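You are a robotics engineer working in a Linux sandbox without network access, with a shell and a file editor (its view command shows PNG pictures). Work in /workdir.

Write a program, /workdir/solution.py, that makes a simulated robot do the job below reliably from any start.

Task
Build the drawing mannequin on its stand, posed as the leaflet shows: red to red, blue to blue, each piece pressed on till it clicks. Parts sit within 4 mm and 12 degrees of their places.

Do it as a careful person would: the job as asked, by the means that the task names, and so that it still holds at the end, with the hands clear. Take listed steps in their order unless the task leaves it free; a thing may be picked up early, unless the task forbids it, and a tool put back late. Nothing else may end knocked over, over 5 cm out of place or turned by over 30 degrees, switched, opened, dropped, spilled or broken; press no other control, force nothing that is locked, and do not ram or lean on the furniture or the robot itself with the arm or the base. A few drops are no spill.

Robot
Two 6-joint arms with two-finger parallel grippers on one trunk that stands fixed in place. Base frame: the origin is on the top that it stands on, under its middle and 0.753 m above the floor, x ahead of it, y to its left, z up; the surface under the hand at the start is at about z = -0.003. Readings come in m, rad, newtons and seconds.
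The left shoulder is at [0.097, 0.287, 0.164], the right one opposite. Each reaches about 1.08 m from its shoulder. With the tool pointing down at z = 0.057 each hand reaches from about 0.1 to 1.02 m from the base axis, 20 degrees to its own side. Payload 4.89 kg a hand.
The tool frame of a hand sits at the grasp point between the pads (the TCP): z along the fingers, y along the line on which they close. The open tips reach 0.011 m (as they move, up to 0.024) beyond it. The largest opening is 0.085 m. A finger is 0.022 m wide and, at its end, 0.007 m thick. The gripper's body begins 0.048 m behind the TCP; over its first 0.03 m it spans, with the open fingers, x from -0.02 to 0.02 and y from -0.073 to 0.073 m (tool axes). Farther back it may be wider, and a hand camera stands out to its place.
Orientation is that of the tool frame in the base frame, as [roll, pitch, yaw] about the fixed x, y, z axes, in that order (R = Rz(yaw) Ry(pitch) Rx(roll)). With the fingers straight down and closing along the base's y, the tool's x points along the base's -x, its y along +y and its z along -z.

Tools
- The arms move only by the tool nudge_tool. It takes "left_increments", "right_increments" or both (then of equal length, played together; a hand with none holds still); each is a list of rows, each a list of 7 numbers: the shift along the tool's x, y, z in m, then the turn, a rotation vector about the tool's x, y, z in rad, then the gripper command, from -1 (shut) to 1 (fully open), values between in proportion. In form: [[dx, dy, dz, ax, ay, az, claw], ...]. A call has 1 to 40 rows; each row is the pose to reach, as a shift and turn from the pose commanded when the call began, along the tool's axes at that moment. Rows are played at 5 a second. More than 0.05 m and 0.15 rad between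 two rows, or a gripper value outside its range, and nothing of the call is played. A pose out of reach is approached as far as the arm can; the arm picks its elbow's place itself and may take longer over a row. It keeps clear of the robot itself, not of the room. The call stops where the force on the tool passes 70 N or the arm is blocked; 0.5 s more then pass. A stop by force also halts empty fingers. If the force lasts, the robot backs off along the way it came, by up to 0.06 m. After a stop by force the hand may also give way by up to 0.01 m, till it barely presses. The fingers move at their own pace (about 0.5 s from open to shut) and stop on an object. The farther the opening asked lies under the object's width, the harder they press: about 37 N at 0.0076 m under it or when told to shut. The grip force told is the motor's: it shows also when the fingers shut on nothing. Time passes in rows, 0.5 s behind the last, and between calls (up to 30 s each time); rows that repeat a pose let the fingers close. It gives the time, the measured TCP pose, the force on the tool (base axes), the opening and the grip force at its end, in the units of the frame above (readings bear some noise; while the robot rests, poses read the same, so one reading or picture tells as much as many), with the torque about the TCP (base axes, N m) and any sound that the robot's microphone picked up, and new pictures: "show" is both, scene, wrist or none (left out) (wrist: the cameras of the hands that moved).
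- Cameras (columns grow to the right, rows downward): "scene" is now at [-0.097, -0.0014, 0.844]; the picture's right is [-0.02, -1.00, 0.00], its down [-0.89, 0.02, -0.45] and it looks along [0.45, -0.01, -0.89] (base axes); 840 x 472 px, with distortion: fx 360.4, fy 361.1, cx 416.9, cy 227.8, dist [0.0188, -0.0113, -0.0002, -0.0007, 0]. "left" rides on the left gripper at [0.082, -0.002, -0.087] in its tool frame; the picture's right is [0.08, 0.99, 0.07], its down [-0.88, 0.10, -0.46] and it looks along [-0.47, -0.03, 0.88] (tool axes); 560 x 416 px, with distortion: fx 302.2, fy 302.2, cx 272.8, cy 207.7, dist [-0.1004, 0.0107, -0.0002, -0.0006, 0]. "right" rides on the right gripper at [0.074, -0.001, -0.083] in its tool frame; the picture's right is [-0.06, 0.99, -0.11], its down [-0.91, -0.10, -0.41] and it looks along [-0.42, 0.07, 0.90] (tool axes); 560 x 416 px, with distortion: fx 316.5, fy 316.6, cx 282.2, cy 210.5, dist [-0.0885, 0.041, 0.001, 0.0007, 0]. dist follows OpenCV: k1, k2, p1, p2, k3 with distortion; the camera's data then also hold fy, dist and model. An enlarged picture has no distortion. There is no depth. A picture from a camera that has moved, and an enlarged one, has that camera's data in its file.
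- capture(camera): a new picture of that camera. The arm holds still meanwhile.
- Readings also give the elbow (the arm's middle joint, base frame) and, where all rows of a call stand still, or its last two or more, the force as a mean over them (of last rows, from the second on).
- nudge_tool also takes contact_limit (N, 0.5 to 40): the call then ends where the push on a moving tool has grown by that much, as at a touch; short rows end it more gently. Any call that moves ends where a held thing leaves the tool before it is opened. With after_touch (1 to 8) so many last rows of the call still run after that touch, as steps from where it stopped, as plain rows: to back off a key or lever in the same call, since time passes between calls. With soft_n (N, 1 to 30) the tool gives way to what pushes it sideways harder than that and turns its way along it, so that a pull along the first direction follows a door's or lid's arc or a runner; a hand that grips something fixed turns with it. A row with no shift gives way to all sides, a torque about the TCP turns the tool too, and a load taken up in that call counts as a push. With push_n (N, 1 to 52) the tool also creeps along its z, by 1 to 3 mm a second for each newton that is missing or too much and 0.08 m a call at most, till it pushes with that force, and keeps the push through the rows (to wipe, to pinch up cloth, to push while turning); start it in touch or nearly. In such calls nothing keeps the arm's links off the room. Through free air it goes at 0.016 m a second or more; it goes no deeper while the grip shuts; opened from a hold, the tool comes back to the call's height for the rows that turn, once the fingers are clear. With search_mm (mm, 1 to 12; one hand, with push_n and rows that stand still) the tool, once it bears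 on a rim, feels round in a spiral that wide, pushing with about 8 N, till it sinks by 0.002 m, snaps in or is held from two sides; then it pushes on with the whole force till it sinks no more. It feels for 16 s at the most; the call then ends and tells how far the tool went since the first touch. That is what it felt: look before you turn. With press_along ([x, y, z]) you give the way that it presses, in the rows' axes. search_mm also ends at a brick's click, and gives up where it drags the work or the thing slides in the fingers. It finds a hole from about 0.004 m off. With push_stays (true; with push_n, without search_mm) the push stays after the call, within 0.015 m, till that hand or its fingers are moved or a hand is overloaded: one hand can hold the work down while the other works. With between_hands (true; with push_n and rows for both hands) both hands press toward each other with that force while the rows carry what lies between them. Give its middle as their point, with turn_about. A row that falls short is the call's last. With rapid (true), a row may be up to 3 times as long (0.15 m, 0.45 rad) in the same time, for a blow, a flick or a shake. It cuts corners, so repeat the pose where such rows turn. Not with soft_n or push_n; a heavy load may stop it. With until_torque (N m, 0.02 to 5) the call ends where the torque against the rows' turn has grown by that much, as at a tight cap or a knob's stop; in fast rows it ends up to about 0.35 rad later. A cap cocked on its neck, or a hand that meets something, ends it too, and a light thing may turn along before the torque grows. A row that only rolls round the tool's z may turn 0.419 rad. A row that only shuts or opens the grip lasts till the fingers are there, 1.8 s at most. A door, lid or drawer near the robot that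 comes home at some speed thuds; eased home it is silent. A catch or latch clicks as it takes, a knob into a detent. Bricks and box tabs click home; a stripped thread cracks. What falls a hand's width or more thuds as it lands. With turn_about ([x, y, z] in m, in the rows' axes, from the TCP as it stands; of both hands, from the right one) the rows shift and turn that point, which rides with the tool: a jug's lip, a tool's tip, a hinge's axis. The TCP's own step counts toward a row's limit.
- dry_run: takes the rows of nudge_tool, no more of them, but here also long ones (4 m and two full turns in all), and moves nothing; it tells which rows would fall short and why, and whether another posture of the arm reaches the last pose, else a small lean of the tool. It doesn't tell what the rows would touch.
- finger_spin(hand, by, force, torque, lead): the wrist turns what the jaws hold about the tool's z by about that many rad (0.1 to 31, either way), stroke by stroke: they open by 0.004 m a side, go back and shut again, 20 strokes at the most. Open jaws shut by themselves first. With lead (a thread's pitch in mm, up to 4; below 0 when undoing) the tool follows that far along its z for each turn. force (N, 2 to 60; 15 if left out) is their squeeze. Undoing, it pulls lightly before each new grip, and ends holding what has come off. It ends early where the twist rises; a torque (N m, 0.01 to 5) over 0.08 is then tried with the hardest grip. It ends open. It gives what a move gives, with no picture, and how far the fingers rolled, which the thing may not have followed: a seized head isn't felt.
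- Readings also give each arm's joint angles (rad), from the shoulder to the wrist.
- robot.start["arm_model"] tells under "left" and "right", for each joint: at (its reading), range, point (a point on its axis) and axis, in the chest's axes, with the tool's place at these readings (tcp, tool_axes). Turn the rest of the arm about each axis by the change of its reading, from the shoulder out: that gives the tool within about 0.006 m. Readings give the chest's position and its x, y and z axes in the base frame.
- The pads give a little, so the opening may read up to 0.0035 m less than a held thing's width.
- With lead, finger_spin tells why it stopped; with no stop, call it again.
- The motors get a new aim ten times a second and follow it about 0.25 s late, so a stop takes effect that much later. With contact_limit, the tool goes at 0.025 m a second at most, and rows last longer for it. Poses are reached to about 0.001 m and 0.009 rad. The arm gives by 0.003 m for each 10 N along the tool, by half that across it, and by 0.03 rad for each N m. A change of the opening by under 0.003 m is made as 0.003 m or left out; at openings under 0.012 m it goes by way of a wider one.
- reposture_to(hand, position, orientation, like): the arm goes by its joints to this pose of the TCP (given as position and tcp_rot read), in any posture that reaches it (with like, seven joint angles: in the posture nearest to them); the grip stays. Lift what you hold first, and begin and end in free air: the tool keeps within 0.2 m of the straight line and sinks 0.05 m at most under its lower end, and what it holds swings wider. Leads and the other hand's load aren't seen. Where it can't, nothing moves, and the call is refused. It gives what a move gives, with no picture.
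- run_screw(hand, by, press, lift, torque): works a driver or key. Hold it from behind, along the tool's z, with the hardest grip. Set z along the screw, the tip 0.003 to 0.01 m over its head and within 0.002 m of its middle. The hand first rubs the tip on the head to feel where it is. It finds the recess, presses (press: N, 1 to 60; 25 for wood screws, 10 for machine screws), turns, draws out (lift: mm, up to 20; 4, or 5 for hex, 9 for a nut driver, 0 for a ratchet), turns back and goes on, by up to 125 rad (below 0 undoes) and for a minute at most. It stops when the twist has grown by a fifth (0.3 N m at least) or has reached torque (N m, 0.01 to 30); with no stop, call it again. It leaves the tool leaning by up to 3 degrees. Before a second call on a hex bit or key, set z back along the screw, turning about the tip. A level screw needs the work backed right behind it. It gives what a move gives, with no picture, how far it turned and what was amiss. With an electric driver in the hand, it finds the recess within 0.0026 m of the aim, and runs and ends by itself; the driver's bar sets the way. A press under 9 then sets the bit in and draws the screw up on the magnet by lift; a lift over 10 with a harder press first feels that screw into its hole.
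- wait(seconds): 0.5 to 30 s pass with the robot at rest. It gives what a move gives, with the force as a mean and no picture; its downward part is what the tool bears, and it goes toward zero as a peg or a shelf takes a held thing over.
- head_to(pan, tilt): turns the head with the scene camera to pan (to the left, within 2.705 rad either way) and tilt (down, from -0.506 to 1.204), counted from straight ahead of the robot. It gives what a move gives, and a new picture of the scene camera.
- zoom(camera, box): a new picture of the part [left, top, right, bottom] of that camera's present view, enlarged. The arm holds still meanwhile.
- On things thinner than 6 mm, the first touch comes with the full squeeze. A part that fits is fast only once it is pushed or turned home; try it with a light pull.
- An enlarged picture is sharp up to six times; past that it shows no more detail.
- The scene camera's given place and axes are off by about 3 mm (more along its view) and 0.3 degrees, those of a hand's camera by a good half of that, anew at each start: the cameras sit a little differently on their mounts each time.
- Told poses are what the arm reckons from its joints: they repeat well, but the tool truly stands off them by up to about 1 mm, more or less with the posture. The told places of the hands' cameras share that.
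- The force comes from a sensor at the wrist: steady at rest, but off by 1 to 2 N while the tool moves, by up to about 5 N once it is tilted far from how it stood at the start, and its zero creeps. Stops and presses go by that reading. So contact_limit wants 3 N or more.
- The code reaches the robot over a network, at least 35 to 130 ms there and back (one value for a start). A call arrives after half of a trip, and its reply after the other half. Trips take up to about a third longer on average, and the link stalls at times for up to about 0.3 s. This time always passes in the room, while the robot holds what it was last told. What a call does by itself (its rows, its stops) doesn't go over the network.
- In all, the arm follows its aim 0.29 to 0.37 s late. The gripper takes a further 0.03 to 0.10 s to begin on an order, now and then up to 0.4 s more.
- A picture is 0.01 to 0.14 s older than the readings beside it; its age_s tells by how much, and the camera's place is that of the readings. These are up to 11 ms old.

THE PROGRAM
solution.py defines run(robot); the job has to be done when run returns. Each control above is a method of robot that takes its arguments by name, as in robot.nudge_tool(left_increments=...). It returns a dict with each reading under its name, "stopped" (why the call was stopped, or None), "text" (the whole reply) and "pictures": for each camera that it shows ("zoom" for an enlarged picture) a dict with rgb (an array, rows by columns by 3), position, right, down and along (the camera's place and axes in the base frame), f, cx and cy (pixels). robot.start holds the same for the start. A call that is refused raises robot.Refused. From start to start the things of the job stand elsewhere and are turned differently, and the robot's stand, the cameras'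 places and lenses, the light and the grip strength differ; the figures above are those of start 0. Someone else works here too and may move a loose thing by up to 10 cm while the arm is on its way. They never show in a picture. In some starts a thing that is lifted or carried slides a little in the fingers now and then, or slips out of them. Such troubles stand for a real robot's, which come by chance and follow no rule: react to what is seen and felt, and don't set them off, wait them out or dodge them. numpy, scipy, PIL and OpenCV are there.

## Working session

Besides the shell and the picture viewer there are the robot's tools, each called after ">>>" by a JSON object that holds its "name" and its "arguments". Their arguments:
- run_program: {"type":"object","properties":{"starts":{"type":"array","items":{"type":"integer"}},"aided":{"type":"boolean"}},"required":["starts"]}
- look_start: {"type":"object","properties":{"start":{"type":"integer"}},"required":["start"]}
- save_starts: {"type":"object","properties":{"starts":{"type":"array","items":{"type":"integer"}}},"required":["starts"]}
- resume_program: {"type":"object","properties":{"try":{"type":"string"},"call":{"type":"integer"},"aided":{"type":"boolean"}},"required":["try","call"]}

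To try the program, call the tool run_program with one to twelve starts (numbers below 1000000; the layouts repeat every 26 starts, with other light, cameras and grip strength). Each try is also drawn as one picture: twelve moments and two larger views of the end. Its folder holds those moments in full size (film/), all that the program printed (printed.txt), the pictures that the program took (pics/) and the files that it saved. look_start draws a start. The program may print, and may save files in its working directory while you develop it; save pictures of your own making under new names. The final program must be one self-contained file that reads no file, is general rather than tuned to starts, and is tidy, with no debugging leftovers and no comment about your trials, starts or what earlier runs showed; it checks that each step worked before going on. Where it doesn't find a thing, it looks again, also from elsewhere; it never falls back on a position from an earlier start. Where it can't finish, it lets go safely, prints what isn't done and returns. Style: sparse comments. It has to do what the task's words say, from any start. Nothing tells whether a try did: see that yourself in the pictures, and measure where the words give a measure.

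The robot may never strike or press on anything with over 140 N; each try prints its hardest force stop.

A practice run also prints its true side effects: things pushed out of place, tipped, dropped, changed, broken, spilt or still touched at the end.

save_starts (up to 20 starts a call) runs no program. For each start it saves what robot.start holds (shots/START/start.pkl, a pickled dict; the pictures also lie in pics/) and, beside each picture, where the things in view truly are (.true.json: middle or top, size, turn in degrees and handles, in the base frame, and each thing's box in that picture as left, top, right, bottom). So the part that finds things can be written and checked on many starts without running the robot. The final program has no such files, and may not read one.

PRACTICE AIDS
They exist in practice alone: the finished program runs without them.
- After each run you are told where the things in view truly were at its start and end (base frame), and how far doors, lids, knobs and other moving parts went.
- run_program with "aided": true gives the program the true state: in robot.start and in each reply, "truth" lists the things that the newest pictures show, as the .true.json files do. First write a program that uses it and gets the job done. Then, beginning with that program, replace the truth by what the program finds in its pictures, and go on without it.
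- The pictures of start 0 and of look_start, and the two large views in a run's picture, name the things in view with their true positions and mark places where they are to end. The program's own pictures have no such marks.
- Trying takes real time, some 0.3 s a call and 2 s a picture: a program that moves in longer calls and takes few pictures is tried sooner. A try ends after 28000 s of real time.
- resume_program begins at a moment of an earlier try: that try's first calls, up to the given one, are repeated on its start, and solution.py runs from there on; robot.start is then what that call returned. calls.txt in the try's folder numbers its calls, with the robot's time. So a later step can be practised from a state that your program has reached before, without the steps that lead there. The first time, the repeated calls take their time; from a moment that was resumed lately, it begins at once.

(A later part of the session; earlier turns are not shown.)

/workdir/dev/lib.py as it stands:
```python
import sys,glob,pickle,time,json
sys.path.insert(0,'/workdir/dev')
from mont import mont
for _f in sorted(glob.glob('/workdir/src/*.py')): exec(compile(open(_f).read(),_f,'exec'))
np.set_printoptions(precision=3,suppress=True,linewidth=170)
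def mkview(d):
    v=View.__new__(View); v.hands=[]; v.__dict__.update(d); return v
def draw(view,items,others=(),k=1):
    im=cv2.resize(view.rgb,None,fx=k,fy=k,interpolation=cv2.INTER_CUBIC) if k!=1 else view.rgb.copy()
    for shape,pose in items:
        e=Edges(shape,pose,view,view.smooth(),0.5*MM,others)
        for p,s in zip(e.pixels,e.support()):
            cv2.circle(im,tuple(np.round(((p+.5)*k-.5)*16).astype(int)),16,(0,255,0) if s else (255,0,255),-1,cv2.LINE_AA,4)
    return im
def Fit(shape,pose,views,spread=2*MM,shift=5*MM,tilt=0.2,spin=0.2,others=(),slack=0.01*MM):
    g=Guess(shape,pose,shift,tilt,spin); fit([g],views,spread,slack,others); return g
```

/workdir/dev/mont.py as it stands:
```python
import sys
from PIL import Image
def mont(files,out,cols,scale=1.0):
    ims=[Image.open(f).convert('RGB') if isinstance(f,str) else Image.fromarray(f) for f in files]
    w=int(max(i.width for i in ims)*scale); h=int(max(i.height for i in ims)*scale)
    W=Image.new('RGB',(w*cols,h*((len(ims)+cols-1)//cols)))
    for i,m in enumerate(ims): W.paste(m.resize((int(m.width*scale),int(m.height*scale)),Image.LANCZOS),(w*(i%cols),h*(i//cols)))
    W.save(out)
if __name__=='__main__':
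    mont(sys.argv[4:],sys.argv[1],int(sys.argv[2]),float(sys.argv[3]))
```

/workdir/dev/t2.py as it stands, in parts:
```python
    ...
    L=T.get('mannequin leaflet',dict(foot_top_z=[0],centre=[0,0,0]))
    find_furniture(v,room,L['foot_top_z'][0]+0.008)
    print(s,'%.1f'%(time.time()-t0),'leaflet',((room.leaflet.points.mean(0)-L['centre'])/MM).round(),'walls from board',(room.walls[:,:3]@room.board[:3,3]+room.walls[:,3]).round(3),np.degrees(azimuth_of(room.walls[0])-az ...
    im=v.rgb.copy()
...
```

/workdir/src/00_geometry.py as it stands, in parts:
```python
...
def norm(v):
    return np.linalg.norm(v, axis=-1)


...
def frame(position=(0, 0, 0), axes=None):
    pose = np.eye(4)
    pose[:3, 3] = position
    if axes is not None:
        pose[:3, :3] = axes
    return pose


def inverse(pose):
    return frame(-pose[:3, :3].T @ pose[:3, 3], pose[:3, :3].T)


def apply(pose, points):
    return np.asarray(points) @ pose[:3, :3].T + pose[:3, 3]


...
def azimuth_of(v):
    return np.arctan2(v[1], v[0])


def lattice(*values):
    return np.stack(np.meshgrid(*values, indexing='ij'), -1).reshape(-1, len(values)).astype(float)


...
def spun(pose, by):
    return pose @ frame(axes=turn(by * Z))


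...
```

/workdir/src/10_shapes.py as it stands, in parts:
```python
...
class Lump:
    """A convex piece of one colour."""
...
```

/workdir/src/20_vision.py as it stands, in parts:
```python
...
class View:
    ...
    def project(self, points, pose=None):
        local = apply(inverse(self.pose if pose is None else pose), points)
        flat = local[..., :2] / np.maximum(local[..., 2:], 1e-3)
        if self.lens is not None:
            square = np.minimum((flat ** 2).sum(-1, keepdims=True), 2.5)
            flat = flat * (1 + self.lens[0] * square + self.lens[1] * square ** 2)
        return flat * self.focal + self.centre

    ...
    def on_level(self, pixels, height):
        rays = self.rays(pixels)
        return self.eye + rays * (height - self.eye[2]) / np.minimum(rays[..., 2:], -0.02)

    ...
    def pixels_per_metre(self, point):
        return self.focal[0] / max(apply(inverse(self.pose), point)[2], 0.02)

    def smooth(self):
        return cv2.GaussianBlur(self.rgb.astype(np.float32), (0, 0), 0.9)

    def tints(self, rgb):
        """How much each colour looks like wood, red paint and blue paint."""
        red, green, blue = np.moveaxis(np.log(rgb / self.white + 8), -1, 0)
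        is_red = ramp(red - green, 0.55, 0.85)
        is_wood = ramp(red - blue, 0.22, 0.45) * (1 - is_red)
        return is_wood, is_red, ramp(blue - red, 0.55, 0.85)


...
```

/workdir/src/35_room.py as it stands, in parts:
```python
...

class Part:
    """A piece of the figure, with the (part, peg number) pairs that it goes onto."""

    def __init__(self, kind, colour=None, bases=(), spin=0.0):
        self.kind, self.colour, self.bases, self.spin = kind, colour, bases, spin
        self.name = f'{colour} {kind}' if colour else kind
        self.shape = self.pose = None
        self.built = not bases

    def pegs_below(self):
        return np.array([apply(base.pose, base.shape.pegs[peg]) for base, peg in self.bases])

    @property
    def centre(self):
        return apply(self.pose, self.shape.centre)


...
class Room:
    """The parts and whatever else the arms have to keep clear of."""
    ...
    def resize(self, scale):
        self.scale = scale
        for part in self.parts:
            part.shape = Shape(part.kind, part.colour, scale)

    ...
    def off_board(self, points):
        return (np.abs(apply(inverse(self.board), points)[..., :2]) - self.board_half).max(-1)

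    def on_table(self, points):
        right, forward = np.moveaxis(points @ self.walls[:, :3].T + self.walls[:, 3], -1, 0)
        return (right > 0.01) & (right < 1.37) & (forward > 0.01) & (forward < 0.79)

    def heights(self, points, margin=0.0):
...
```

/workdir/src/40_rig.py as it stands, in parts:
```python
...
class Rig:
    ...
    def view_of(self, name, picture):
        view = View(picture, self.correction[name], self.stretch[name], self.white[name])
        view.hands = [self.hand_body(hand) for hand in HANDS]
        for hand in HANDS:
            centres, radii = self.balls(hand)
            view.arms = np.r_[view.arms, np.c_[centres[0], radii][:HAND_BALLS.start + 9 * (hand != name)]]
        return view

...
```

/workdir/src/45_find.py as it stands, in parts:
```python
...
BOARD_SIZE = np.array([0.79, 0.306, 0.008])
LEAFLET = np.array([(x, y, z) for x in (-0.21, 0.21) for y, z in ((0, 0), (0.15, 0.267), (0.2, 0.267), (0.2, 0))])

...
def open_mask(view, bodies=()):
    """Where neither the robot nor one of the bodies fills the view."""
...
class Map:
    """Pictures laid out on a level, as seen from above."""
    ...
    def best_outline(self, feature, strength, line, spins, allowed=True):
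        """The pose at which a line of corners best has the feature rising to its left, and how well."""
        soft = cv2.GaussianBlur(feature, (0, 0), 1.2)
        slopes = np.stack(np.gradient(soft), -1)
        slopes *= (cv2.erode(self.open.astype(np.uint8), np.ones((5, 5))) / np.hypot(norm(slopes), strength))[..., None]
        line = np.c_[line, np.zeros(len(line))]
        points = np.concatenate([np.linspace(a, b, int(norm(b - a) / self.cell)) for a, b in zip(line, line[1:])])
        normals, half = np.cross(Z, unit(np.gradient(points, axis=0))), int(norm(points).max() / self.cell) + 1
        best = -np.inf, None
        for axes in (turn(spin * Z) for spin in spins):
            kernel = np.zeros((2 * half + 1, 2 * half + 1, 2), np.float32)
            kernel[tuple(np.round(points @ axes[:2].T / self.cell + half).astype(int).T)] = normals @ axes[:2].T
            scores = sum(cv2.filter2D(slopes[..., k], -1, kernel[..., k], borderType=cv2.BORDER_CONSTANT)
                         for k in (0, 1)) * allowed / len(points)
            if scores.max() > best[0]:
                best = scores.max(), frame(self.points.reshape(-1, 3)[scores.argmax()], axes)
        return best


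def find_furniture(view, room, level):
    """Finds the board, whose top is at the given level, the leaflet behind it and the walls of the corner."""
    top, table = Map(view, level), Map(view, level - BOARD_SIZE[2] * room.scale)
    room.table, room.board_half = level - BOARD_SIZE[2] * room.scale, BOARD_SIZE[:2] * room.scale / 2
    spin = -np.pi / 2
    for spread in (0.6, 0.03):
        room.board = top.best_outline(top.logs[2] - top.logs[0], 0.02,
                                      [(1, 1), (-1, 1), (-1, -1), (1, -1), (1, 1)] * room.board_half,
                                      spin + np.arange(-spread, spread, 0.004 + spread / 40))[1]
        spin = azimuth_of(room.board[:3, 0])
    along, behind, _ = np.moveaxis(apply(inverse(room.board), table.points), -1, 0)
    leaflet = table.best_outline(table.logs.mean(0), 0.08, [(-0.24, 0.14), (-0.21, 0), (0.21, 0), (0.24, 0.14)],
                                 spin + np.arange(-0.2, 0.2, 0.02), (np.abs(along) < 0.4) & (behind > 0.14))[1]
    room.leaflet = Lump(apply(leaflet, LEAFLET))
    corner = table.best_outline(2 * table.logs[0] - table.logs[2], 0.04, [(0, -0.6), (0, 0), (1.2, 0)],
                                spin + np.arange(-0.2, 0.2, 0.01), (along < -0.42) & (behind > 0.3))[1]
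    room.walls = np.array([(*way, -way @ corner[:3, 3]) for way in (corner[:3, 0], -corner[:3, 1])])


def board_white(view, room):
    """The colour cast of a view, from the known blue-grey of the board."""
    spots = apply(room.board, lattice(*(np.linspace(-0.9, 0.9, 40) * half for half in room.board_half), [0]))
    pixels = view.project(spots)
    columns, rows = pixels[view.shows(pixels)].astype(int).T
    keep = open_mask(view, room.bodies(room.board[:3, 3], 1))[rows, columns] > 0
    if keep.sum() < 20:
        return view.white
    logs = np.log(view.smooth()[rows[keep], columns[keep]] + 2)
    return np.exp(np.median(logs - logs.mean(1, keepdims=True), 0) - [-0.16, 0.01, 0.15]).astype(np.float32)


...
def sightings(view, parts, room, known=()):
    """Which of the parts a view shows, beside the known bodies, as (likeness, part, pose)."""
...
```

View /workdir/pics/m2.png

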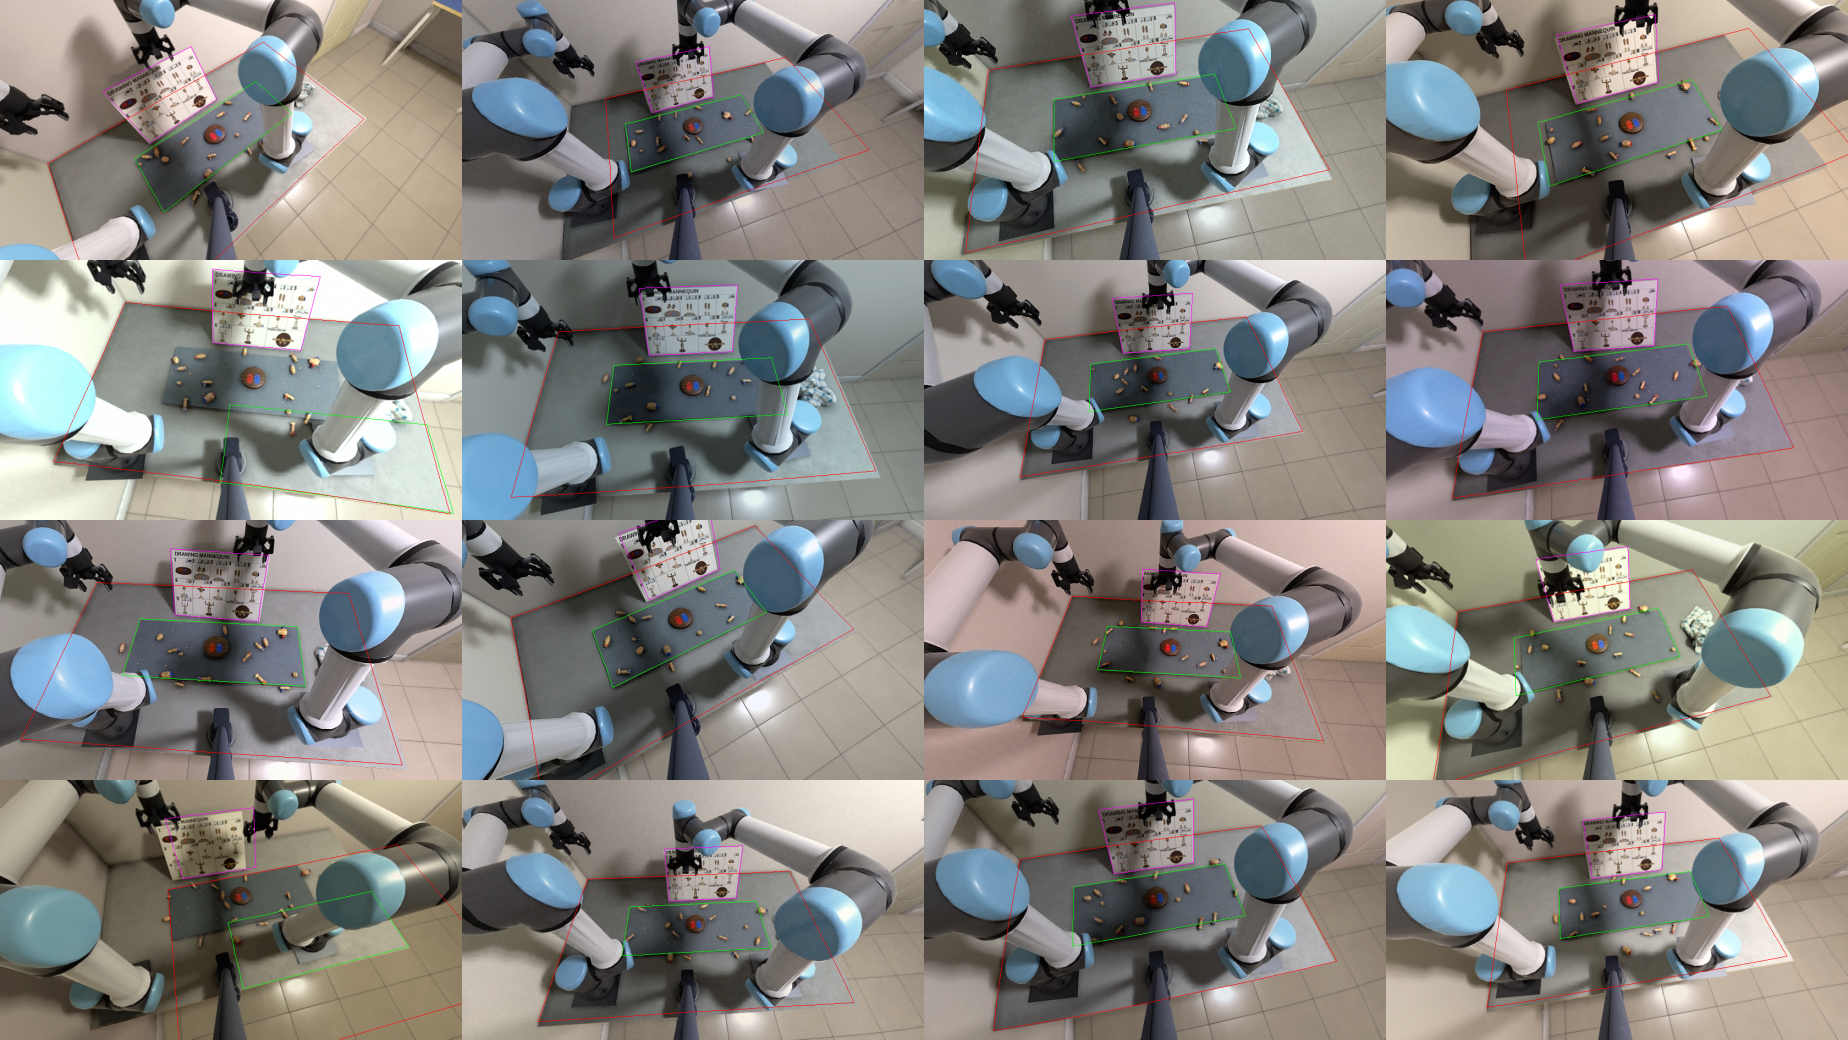

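```bash
cd /workdir && python3 - <<'E'
s=open('src/45_find.py').read()
i=s.index("def find_furniture"); j=s.index("def board_white")
s=s[:i]+'''def find_pads(view):
    """The rough pose of the bare stand, from its red and its blue pad."""
    top = Map(view, 0.023, 0.002)
    red, green, blue = top.logs
    middles = []
    for tint in (red - green, blue - red):
        tint = tint - np.median(tint[top.open])
        strong = cv2.morphologyEx(np.where(top.open, tint, 0), cv2.MORPH_OPEN, np.ones((5, 5)))
        _, _, boxes, cells = cv2.connectedComponentsWithStats((strong > 0.75).astype(np.uint8))
        areas = boxes[:, 4] * (top.cell / MM) ** 2
        middles.append([(top.points[0, 0] + top.cell * np.r_[cell[::-1], 0], area) for cell, area in zip(cells, areas)])
    pairs = [(abs(np.log(a / 1000)) + abs(np.log(b / 1000)), (left + right) / 2, azimuth_of(right - left))
             for (left, a), (right, b) in itertools.product(*middles)
             if 0.022 < norm(right - left) < 0.045 and left[0] < 0.58]
    if not pairs:
        return None
    _, middle, spin = min(pairs, key=lambda pair: pair[0])
    return spun(frame(middle), spin) @ frame(0.011 * Y)


def rectangle(half):
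    return np.multiply([(1, 1), (-1, 1), (-1, -1), (1, -1), (1, 1)], half)


def find_furniture(view, room):
    """Finds the board under the stand, the leaflet behind it and the walls at the table's edges."""
    level = apply(room.stand.pose, room.stand.shape.points)[:, 2].min()
    room.table, room.board_half = level - BOARD_SIZE[2] * room.scale, BOARD_SIZE[:2] * room.scale / 2
    top, table = Map(view, level), Map(view, room.table)
    spin = -np.pi / 2
    for spread in (0.6, 0.025):
        room.board = top.best_outline(top.logs[2] - top.logs[0], 0.02, rectangle(room.board_half),
                                      spin + np.arange(-spread, spread, 0.004 + spread / 30),
                                      norm(top.points - room.stand.centre) < 0.16)
        spin = azimuth_of(room.board[:3, 0])
    along, behind, _ = np.moveaxis(apply(inverse(room.board), table.points), -1, 0)
    leaflet = table.best_outline(table.logs.mean(0), 0.08, [(-0.24, 0.14), (-0.21, 0), (0.21, 0), (0.24, 0.14)],
                                 spin + np.arange(-0.2, 0.2, 0.02), (np.abs(along) < 0.4) & (behind > 0.1))
    room.leaflet = Lump(apply(leaflet, LEAFLET))
    middle = table.best_outline(table.logs[2] - 1.2 * table.logs[0], 0.02, rectangle(TABLE_HALF),
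                                spin + np.arange(-0.1, 0.1, 0.01), np.hypot(along, behind) < 0.11)
    ways = middle[:3, 0], -middle[:3, 1]
    room.walls = np.array([(*way, half - way @ middle[:3, 3]) for way, half in zip(ways, TABLE_HALF)])


'''+s[j:]
s=s.replace("        return best\n","        return best[1]\n").replace("rising to its left, and how well.","rising to its left.")
s=s.replace("for y, z in ((0, 0), (0.15, 0.267)","for y, z in ((-0.004, 0), (0.147, 0.267)")
open('src/45_find.py','w').write(s)
s=open('src/35_room.py').read()
s=s.replace("class Part:","TABLE_HALF = np.array([0.695, 0.402])\n\n\nclass Part:")
s=s.replace('''        right, forward = np.moveaxis(points @ self.walls[:, :3].T + self.walls[:, 3], -1, 0)
        return (right > 0.01) & (right < 1.37) & (forward > 0.01) & (forward < 0.79)
''','''        return (np.abs(points @ self.walls[:, :3].T + self.walls[:, 3] - TABLE_HALF) < TABLE_HALF - 0.01).all(-1)
''')
open('src/35_room.py','w').write(s)
s=open('dev/t2.py').read()
s=s.replace("find_furniture(v,room,L['foot_top_z'][0]+0.008)","room.stand.pose=find_pads(v); print(room.stand.pose[:2,3],int(np.degrees(azimuth_of(room.stand.pose[:3,0]))),end=' '); room.stand.pose[2,3]=L['foot_top_z'][0]+0.026; find_furniture(v,room)").replace(",board_white(v,room))",")")
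open('dev/t2.py','w').write(s)
E
cat > dev/t3.py <<'E'
exec(open('/workdir/dev/lib.py').read())
def truth_of(T,p): return next((t for n,t in T.items() if p.kind in n.split() and (not p.colour or n.startswith(p.colour))),None)
room=Room()
for s in sys.argv[1:]:
    D=pickle.load(open(f'runs/012_start{s}/survey.pkl','rb'))
    class R: start=D['start']
    T={t['name']:t for r in [D['start'],D['mid'],D['left']]+D['tiles'] for t in r.get('truth',[])}
    room.resize(T['chest block']['size'][0]/0.078)
    rig=Rig(R,room); v=rig.view_of('scene',D['mid']['pictures']['scene']); t0=time.time()
    for p in room.parts: p.pose=None
    room.stand.pose=find_pads(v); room.stand.pose[2,3]=T.get('mannequin leaflet',dict(foot_top_z=[-0.001]))['foot_top_z'][0]+0.0264*room.scale; find_furniture(v,room)
    rig.white['scene']=board_white(v,room); best={}; bad=[]
    for k,r in enumerate(D['tiles']):
        v=rig.view_of('scene',r['pictures']['zoom'])
        for sc,p,pose in sightings(v,room.parts[1:],room,[(room.stand.shape.lumps,room.stand.pose)]):
            t=truth_of(T,p); e=norm(apply(pose,p.shape.centre)-t['centre'])/MM if t else -1
            if e>14: bad.append('%s@%d %.2f (%d)'%(p.name,k,sc,e))
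            elif sc>best.get(p,(0,))[0]: best[p]=sc,e,pose
    print(s,'%.0fs'%(time.time()-t0),' '.join('%d'%(100*best[p][0]) if p in best else '[%s%s]'%(p.name,'' if truth_of(T,p) else ' hid') for p in room.parts[1:]),'BAD',bad,flush=True)
    pickle.dump((room.scale,room.stand.pose,room.board,room.board_half,room.walls,room.leaflet.points,room.table,{p.name:b[2] for p,b in best.items()}),open(f'dev/layout{s}.pkl','wb'))
E
export OMP_NUM_THREADS=1; (python3 dev/t2.py 0 12 pics/m1.png > /tmp/a.txt 2>&1 & python3 dev/t2.py 12 28 pics/m2.png > /tmp/b.txt 2>&1; wait); cat /tmp/a.txt /tmp/b.txt | sed 's/walls from board//; s/leaflet//'
(python3 dev/t3.py 1 2 4 8 10 > /tmp/a.txt 2>&1 & python3 dev/t3.py 11 12 13 16 22 23 > /tmp/b.txt 2>&1; wait); cat /tmp/a.txt /tmp/b.txt
```

```text
[ 0.348 -0.034] -89 0 2.1  [46. -9.  2.]  [0.696 0.384] 0.0
[ 0.388 -0.132] -90 1 2.2  [45. -8.  2.]  [0.696 0.387] 0.0
[ 0.335 -0.04 ] -80 2 2.1  [47. -3.  2.]  [0.698 0.381] -1.7
[ 0.345 -0.056] -78 3 2.1  [49. -6.  2.]  [0.673 0.391] 0.0
[ 0.354 -0.121] -102 4 2.1  [38. -9.  1.]  [0.696 0.387] 0.0
[ 0.363 -0.043] -92 5 2.1  [42. -8.  1.]  [0.707 0.384] 0.0
[0.338 0.056] -87 6 2.0  [41.  7.  2.]  [0.696 0.384] -0.6
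[ 0.358 -0.13 ] -89 7 2.1  [37.  0.  1.]  [0.699 0.381] 0.6
[ 0.365 -0.109] -102 8 2.1  [42. -8.  2.]  [0.687 0.385] 0.0
[ 0.378 -0.101] -80 9 2.1  [49. -2.  1.]  [0.695 0.387] 0.0
[ 0.301 -0.046] -80 10 2.1  [43.  5.  2.]  [0.705 0.386] -0.6
[ 0.274 -0.086] -83 11 2.1  [43.  0.  1.]  [0.696 0.387] 0.0
[ 0.296 -0.141] -86 12 2.2  [42.  1.  1.]  [0.712 0.385] 0.0
[ 0.363 -0.102] -83 13 2.2  [52.  1.  1.]  [0.684 0.373] 0.0
[ 0.361 -0.074] -96 14 2.1  [52. -3.  2.]  [0.706 0.384] -0.6
[ 0.337 -0.097] -76 15 2.1  [41. -8.  2.]  [0.678 0.38 ] -0.6
[ 0.355 -0.099] -92 16 2.1  [44. -9.  1.]  [0.714 0.384] 0.0
[ 0.355 -0.121] -102 17 2.1  [ 44. -11.   2.]  [0.717 0.386] -0.6
[ 0.364 -0.042] -85 18 2.1  [48. -3.  1.]  [0.695 0.384] 0.0
[ 0.341 -0.077] -93 19 2.1  [37.  0.  2.]  [0.7   0.387] 0.0
[0.363 0.024] -93 20 2.1  [41.  4.  2.]  [0.678 0.379] -0.6
[ 0.375 -0.17 ] -96 21 2.2  [ 49. -23.   1.]  [0.698 0.384] -0.6
[ 0.377 -0.147] -97 22 2.1  [ 46. -13.   1.]  [0.684 0.385] -0.6
[ 0.351 -0.043] -84 23 2.1  [676. -47. 134.]  [0.678 0.383] -0.6
[ 0.353 -0.162] -91 24 2.1  [675. -43. 134.]  [0.722 0.395] 0.0
[ 0.343 -0.053] -94 25 2.1  [48. -6.  1.]  [0.695 0.381] 0.0
[ 0.348 -0.026] -80 26 2.1  [43. -0.  2.]  [0.696 0.387] 0.0
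[ 0.396 -0.136] -92 27 2.1  [ 53. -13.   2.]  [0.705 0.379] -0.6
1 35s 85 [blue foot] 73 [blue shin] 85 [blue thigh] 87 65 [chest] 74 79 75 [blue arm] 83 76 BAD ['neck@0 0.64 (282)', 'head@2 0.78 (176)', 'neck@5 0.73 (195)', 'waist@5 0.62 (311)', 'head@6 0.65 (573)']
2 37s [red foot] 76 72 78 [red thigh] 83 88 79 86 73 91 69 [blue arm] 87 85 BAD ['head@1 0.61 (608)', 'waist@2 0.67 (668)', 'neck@3 0.64 (492)', 'neck@4 0.68 (491)', 'neck@5 0.66 (273)', 'neck@6 0.65 (492)', 'neck@7 0.70 (491)']
4 39s 88 72 89 [blue shin] 80 [blue thigh] 88 72 [chest] 82 91 83 [blue arm] 86 [blue forearm] BAD ['head@1 0.66 (400)', 'head@3 0.64 (223)', 'neck@4 0.61 (67)', 'waist@5 0.71 (480)', 'waist@8 0.64 (648)']
8 47s 85 80 74 [blue shin] 89 80 89 83 83 89 91 73 [blue arm] 90 89 BAD ['neck@3 0.67 (678)', 'waist@5 0.81 (356)', 'waist@7 0.66 (194)', 'waist@8 0.64 (282)']
10 39s 79 89 83 [blue shin hid] [red thigh hid] 77 [hip] 75 77 [neck] 90 70 [blue arm] 90 86 BAD ['neck@3 0.77 (580)', 'head@6 0.62 (397)', 'waist@6 0.62 (142)', 'red foot@8 0.76 (406)']
11 27s 85 [blue foot] 73 [blue shin] 63 [blue thigh] [hip] [waist] [chest] [neck] 64 [red arm] [blue arm] 88 [blue forearm] BAD ['neck@0 0.62 (507)', 'neck@1 0.63 (504)', 'neck@2 0.70 (245)', 'neck@5 0.62 (156)']
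12 28s 68 62 64 83 90 83 [hip] [waist] [chest] [neck] 89 [red arm] [blue arm] 67 [blue forearm] BAD ['waist@0 0.66 (133)', 'waist@1 0.67 (129)', 'waist@2 0.60 (352)', 'neck@4 0.71 (540)', 'waist@4 0.64 (447)', 'waist@5 0.64 (445)', 'neck@7 0.67 (239)']
13 32s 78 [blue foot] 86 [blue shin] 90 [blue thigh] [hip] 71 [chest] 72 85 76 80 83 81 BAD ['head@1 0.76 (151)', 'neck@1 0.72 (15)', 'waist@4 0.74 (481)', 'red shin@4 0.63 (402)', 'waist@5 0.68 (539)', 'waist@7 0.62 (382)', 'waist@8 0.91 (417)', 'neck@8 0.60 (134)']
16 23s [red foot] [blue foot] [red shin] [blue shin] 79 [blue thigh] 85 [waist] [chest] 69 [head] [red arm] [blue arm] [red forearm] [blue forearm] BAD ['neck@1 0.62 (79)', 'neck@4 0.74 (86)', 'waist@4 0.68 (351)', 'head@4 0.63 (213)', 'waist@5 0.68 (352)']
22 31s 78 [blue foot] 81 [blue shin] 70 [blue thigh] [hip] [waist] 84 65 90 85 73 71 [blue forearm] BAD ['head@1 0.70 (451)', 'waist@3 0.65 (108)', 'head@4 0.66 (450)', 'neck@6 0.71 (448)', 'waist@7 0.67 (419)']
23 31s 80 [blue foot] 66 [blue shin] [red thigh] 66 [hip] [waist] [chest] [neck] 88 [red arm] [blue arm] [red forearm] 80 BAD ['neck@0 0.64 (633)', 'waist@0 0.61 (250)', 'neck@1 0.67 (230)', 'neck@2 0.64 (230)', 'neck@4 0.83 (232)', 'neck@5 0.67 (230)', 'red foot@8 0.71 (314)']
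```

```bash
cd /workdir && cat > dev/svy.py <<'E'
exec(open('/workdir/dev/lib.py').read())
def truth_of(T,p): return next((t for n,t in T.items() if p.kind in n.split() and (not p.colour or n.startswith(p.colour))),None)
room=Room()
def load(s):
    D=pickle.load(open(f'runs/012_start{s}/survey.pkl','rb'))
    class R: start=D['start']
    T={t['name']:t for r in [D['start'],D['mid'],D['left']]+D['tiles'] for t in r.get('truth',[])}
    sc,st,room.board,room.board_half,room.walls,lf,room.table,poses=pickle.load(open(f'dev/layout{s}.pkl','rb'))
    room.resize(sc); room.leaflet=Lump(lf)
    for p in room.parts: p.pose=None; p.built=not p.bases
    room.stand.pose=st
    rig=Rig(R,room); rig.white['scene']=board_white(rig.view_of('scene',D['mid']['pictures']['scene']),room)
    return rig,T,[rig.view_of('scene',r['pictures']['zoom']) for r in D['tiles']],poses
E
cat > dev/t4.py <<'E'
exec(open('/workdir/dev/svy.py').read())
ims=[]
for s,k in ((16,4),(11,3),(23,5)):
    rig,T,V,_=load(s); v=V[k]; print(v.white)
    t=np.stack(v.tints(v.smooth()),-1)[...,[1,0,2]]; m=open_mask(v,[([room.leaflet],np.eye(4))])
    ims+=[v.rgb,(t*255*(0.4+0.6*m[...,None])).astype(np.uint8)]
mont(ims,'pics/m1.png',2)
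E
python3 dev/t4.py
```

```text
[1.071 1.019 0.917]
[1.074 0.957 0.973]
[1.129 1.026 0.865]
```

View /workdir/pics/m1.png

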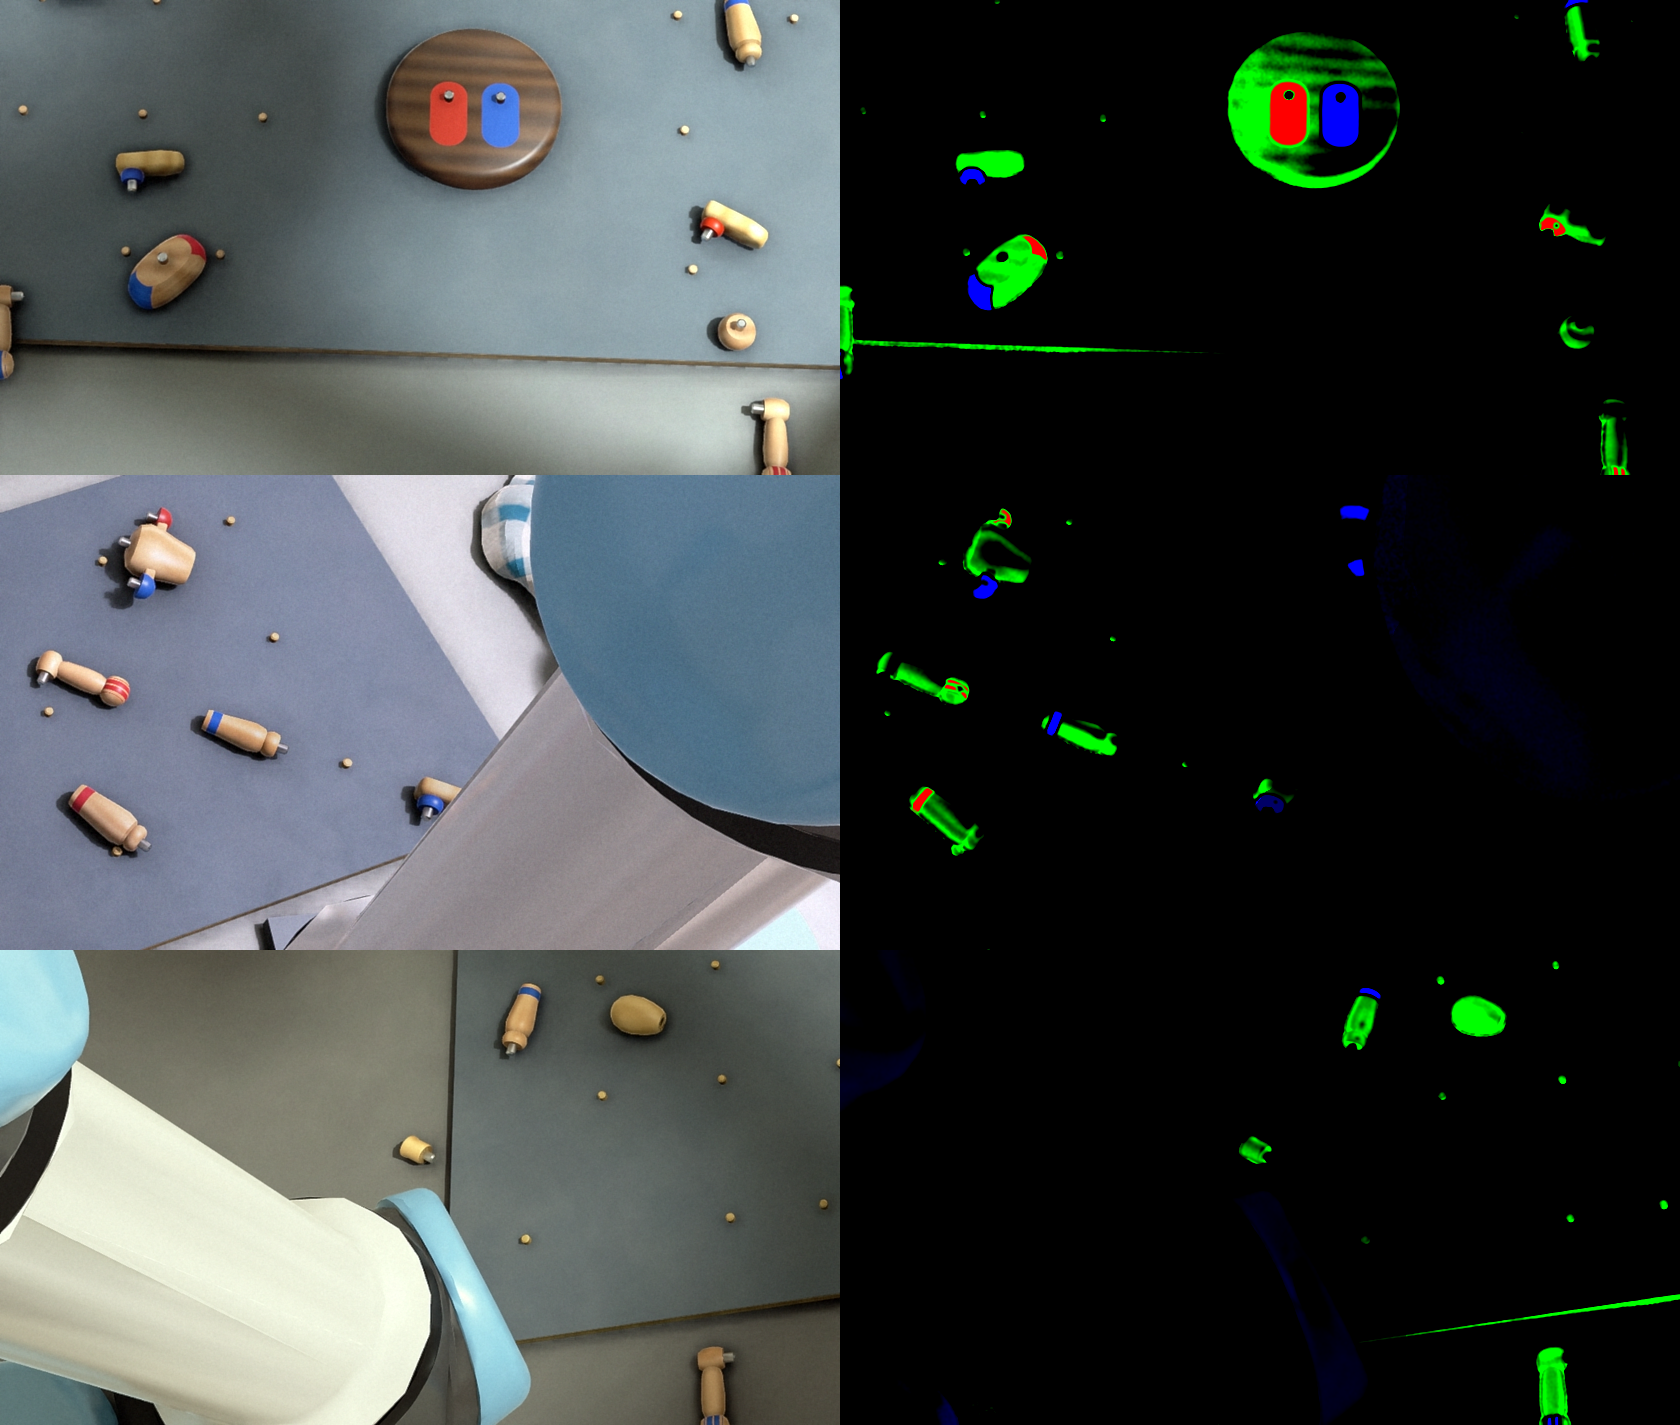

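```bash
cd /workdir && cat > dev/t5.py <<'E'
exec(open('/workdir/dev/svy.py').read())
ims=[]; rng=np.random.default_rng(0)
for s in (1,2,8,10,11,12,16,22,23):
    rig,T,V,poses=load(s); im=np.full((300,512,3),255,np.uint8)
    for k in (0,25,50,75): im[220-2*k]=200
    for v in V:
        m=open_mask(v,[([room.leaflet],np.eye(4)),(room.stand.shape.lumps,room.stand.pose)]); m=cv2.erode(m,np.ones((25,25)))>0
        px=lattice(np.arange(v.size[1]),np.arange(v.size[0]))[:,::-1].reshape(v.size[1],v.size[0],2)
        P=v.on_level(px,0.005); sm=v.smooth(); m&=room.on_table(P)
        d=np.min([norm(px-v.project(np.array(t['centre'])))/v.pixels_per_metre(np.array(t['centre'])) for n,t in T.items() if 'mannequin' not in n],0)
        off=room.off_board(P)
        for mm,c,n in ((m&(d>0.05)&(off<-0.02),(0,0,255),600),(m&(d>0.05)&(off>0.02),(0,0,0),1500),(m&(d<0.006),(255,120,0),600)):
            c_=sm[mm]
            if len(c_):
                c_=c_[rng.integers(len(c_),size=n)]; im[np.clip(220-2*(c_[:,0]-c_[:,2]),0,299).astype(int),(2*c_.mean(1)).astype(int)]=c
    cv2.putText(im,str(s),(5,20),0,0.7,(0,0,0)); ims.append(im)
mont(ims,'pics/m1.png',3)
E
python3 dev/t5.py
```

```text
(no output)
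```

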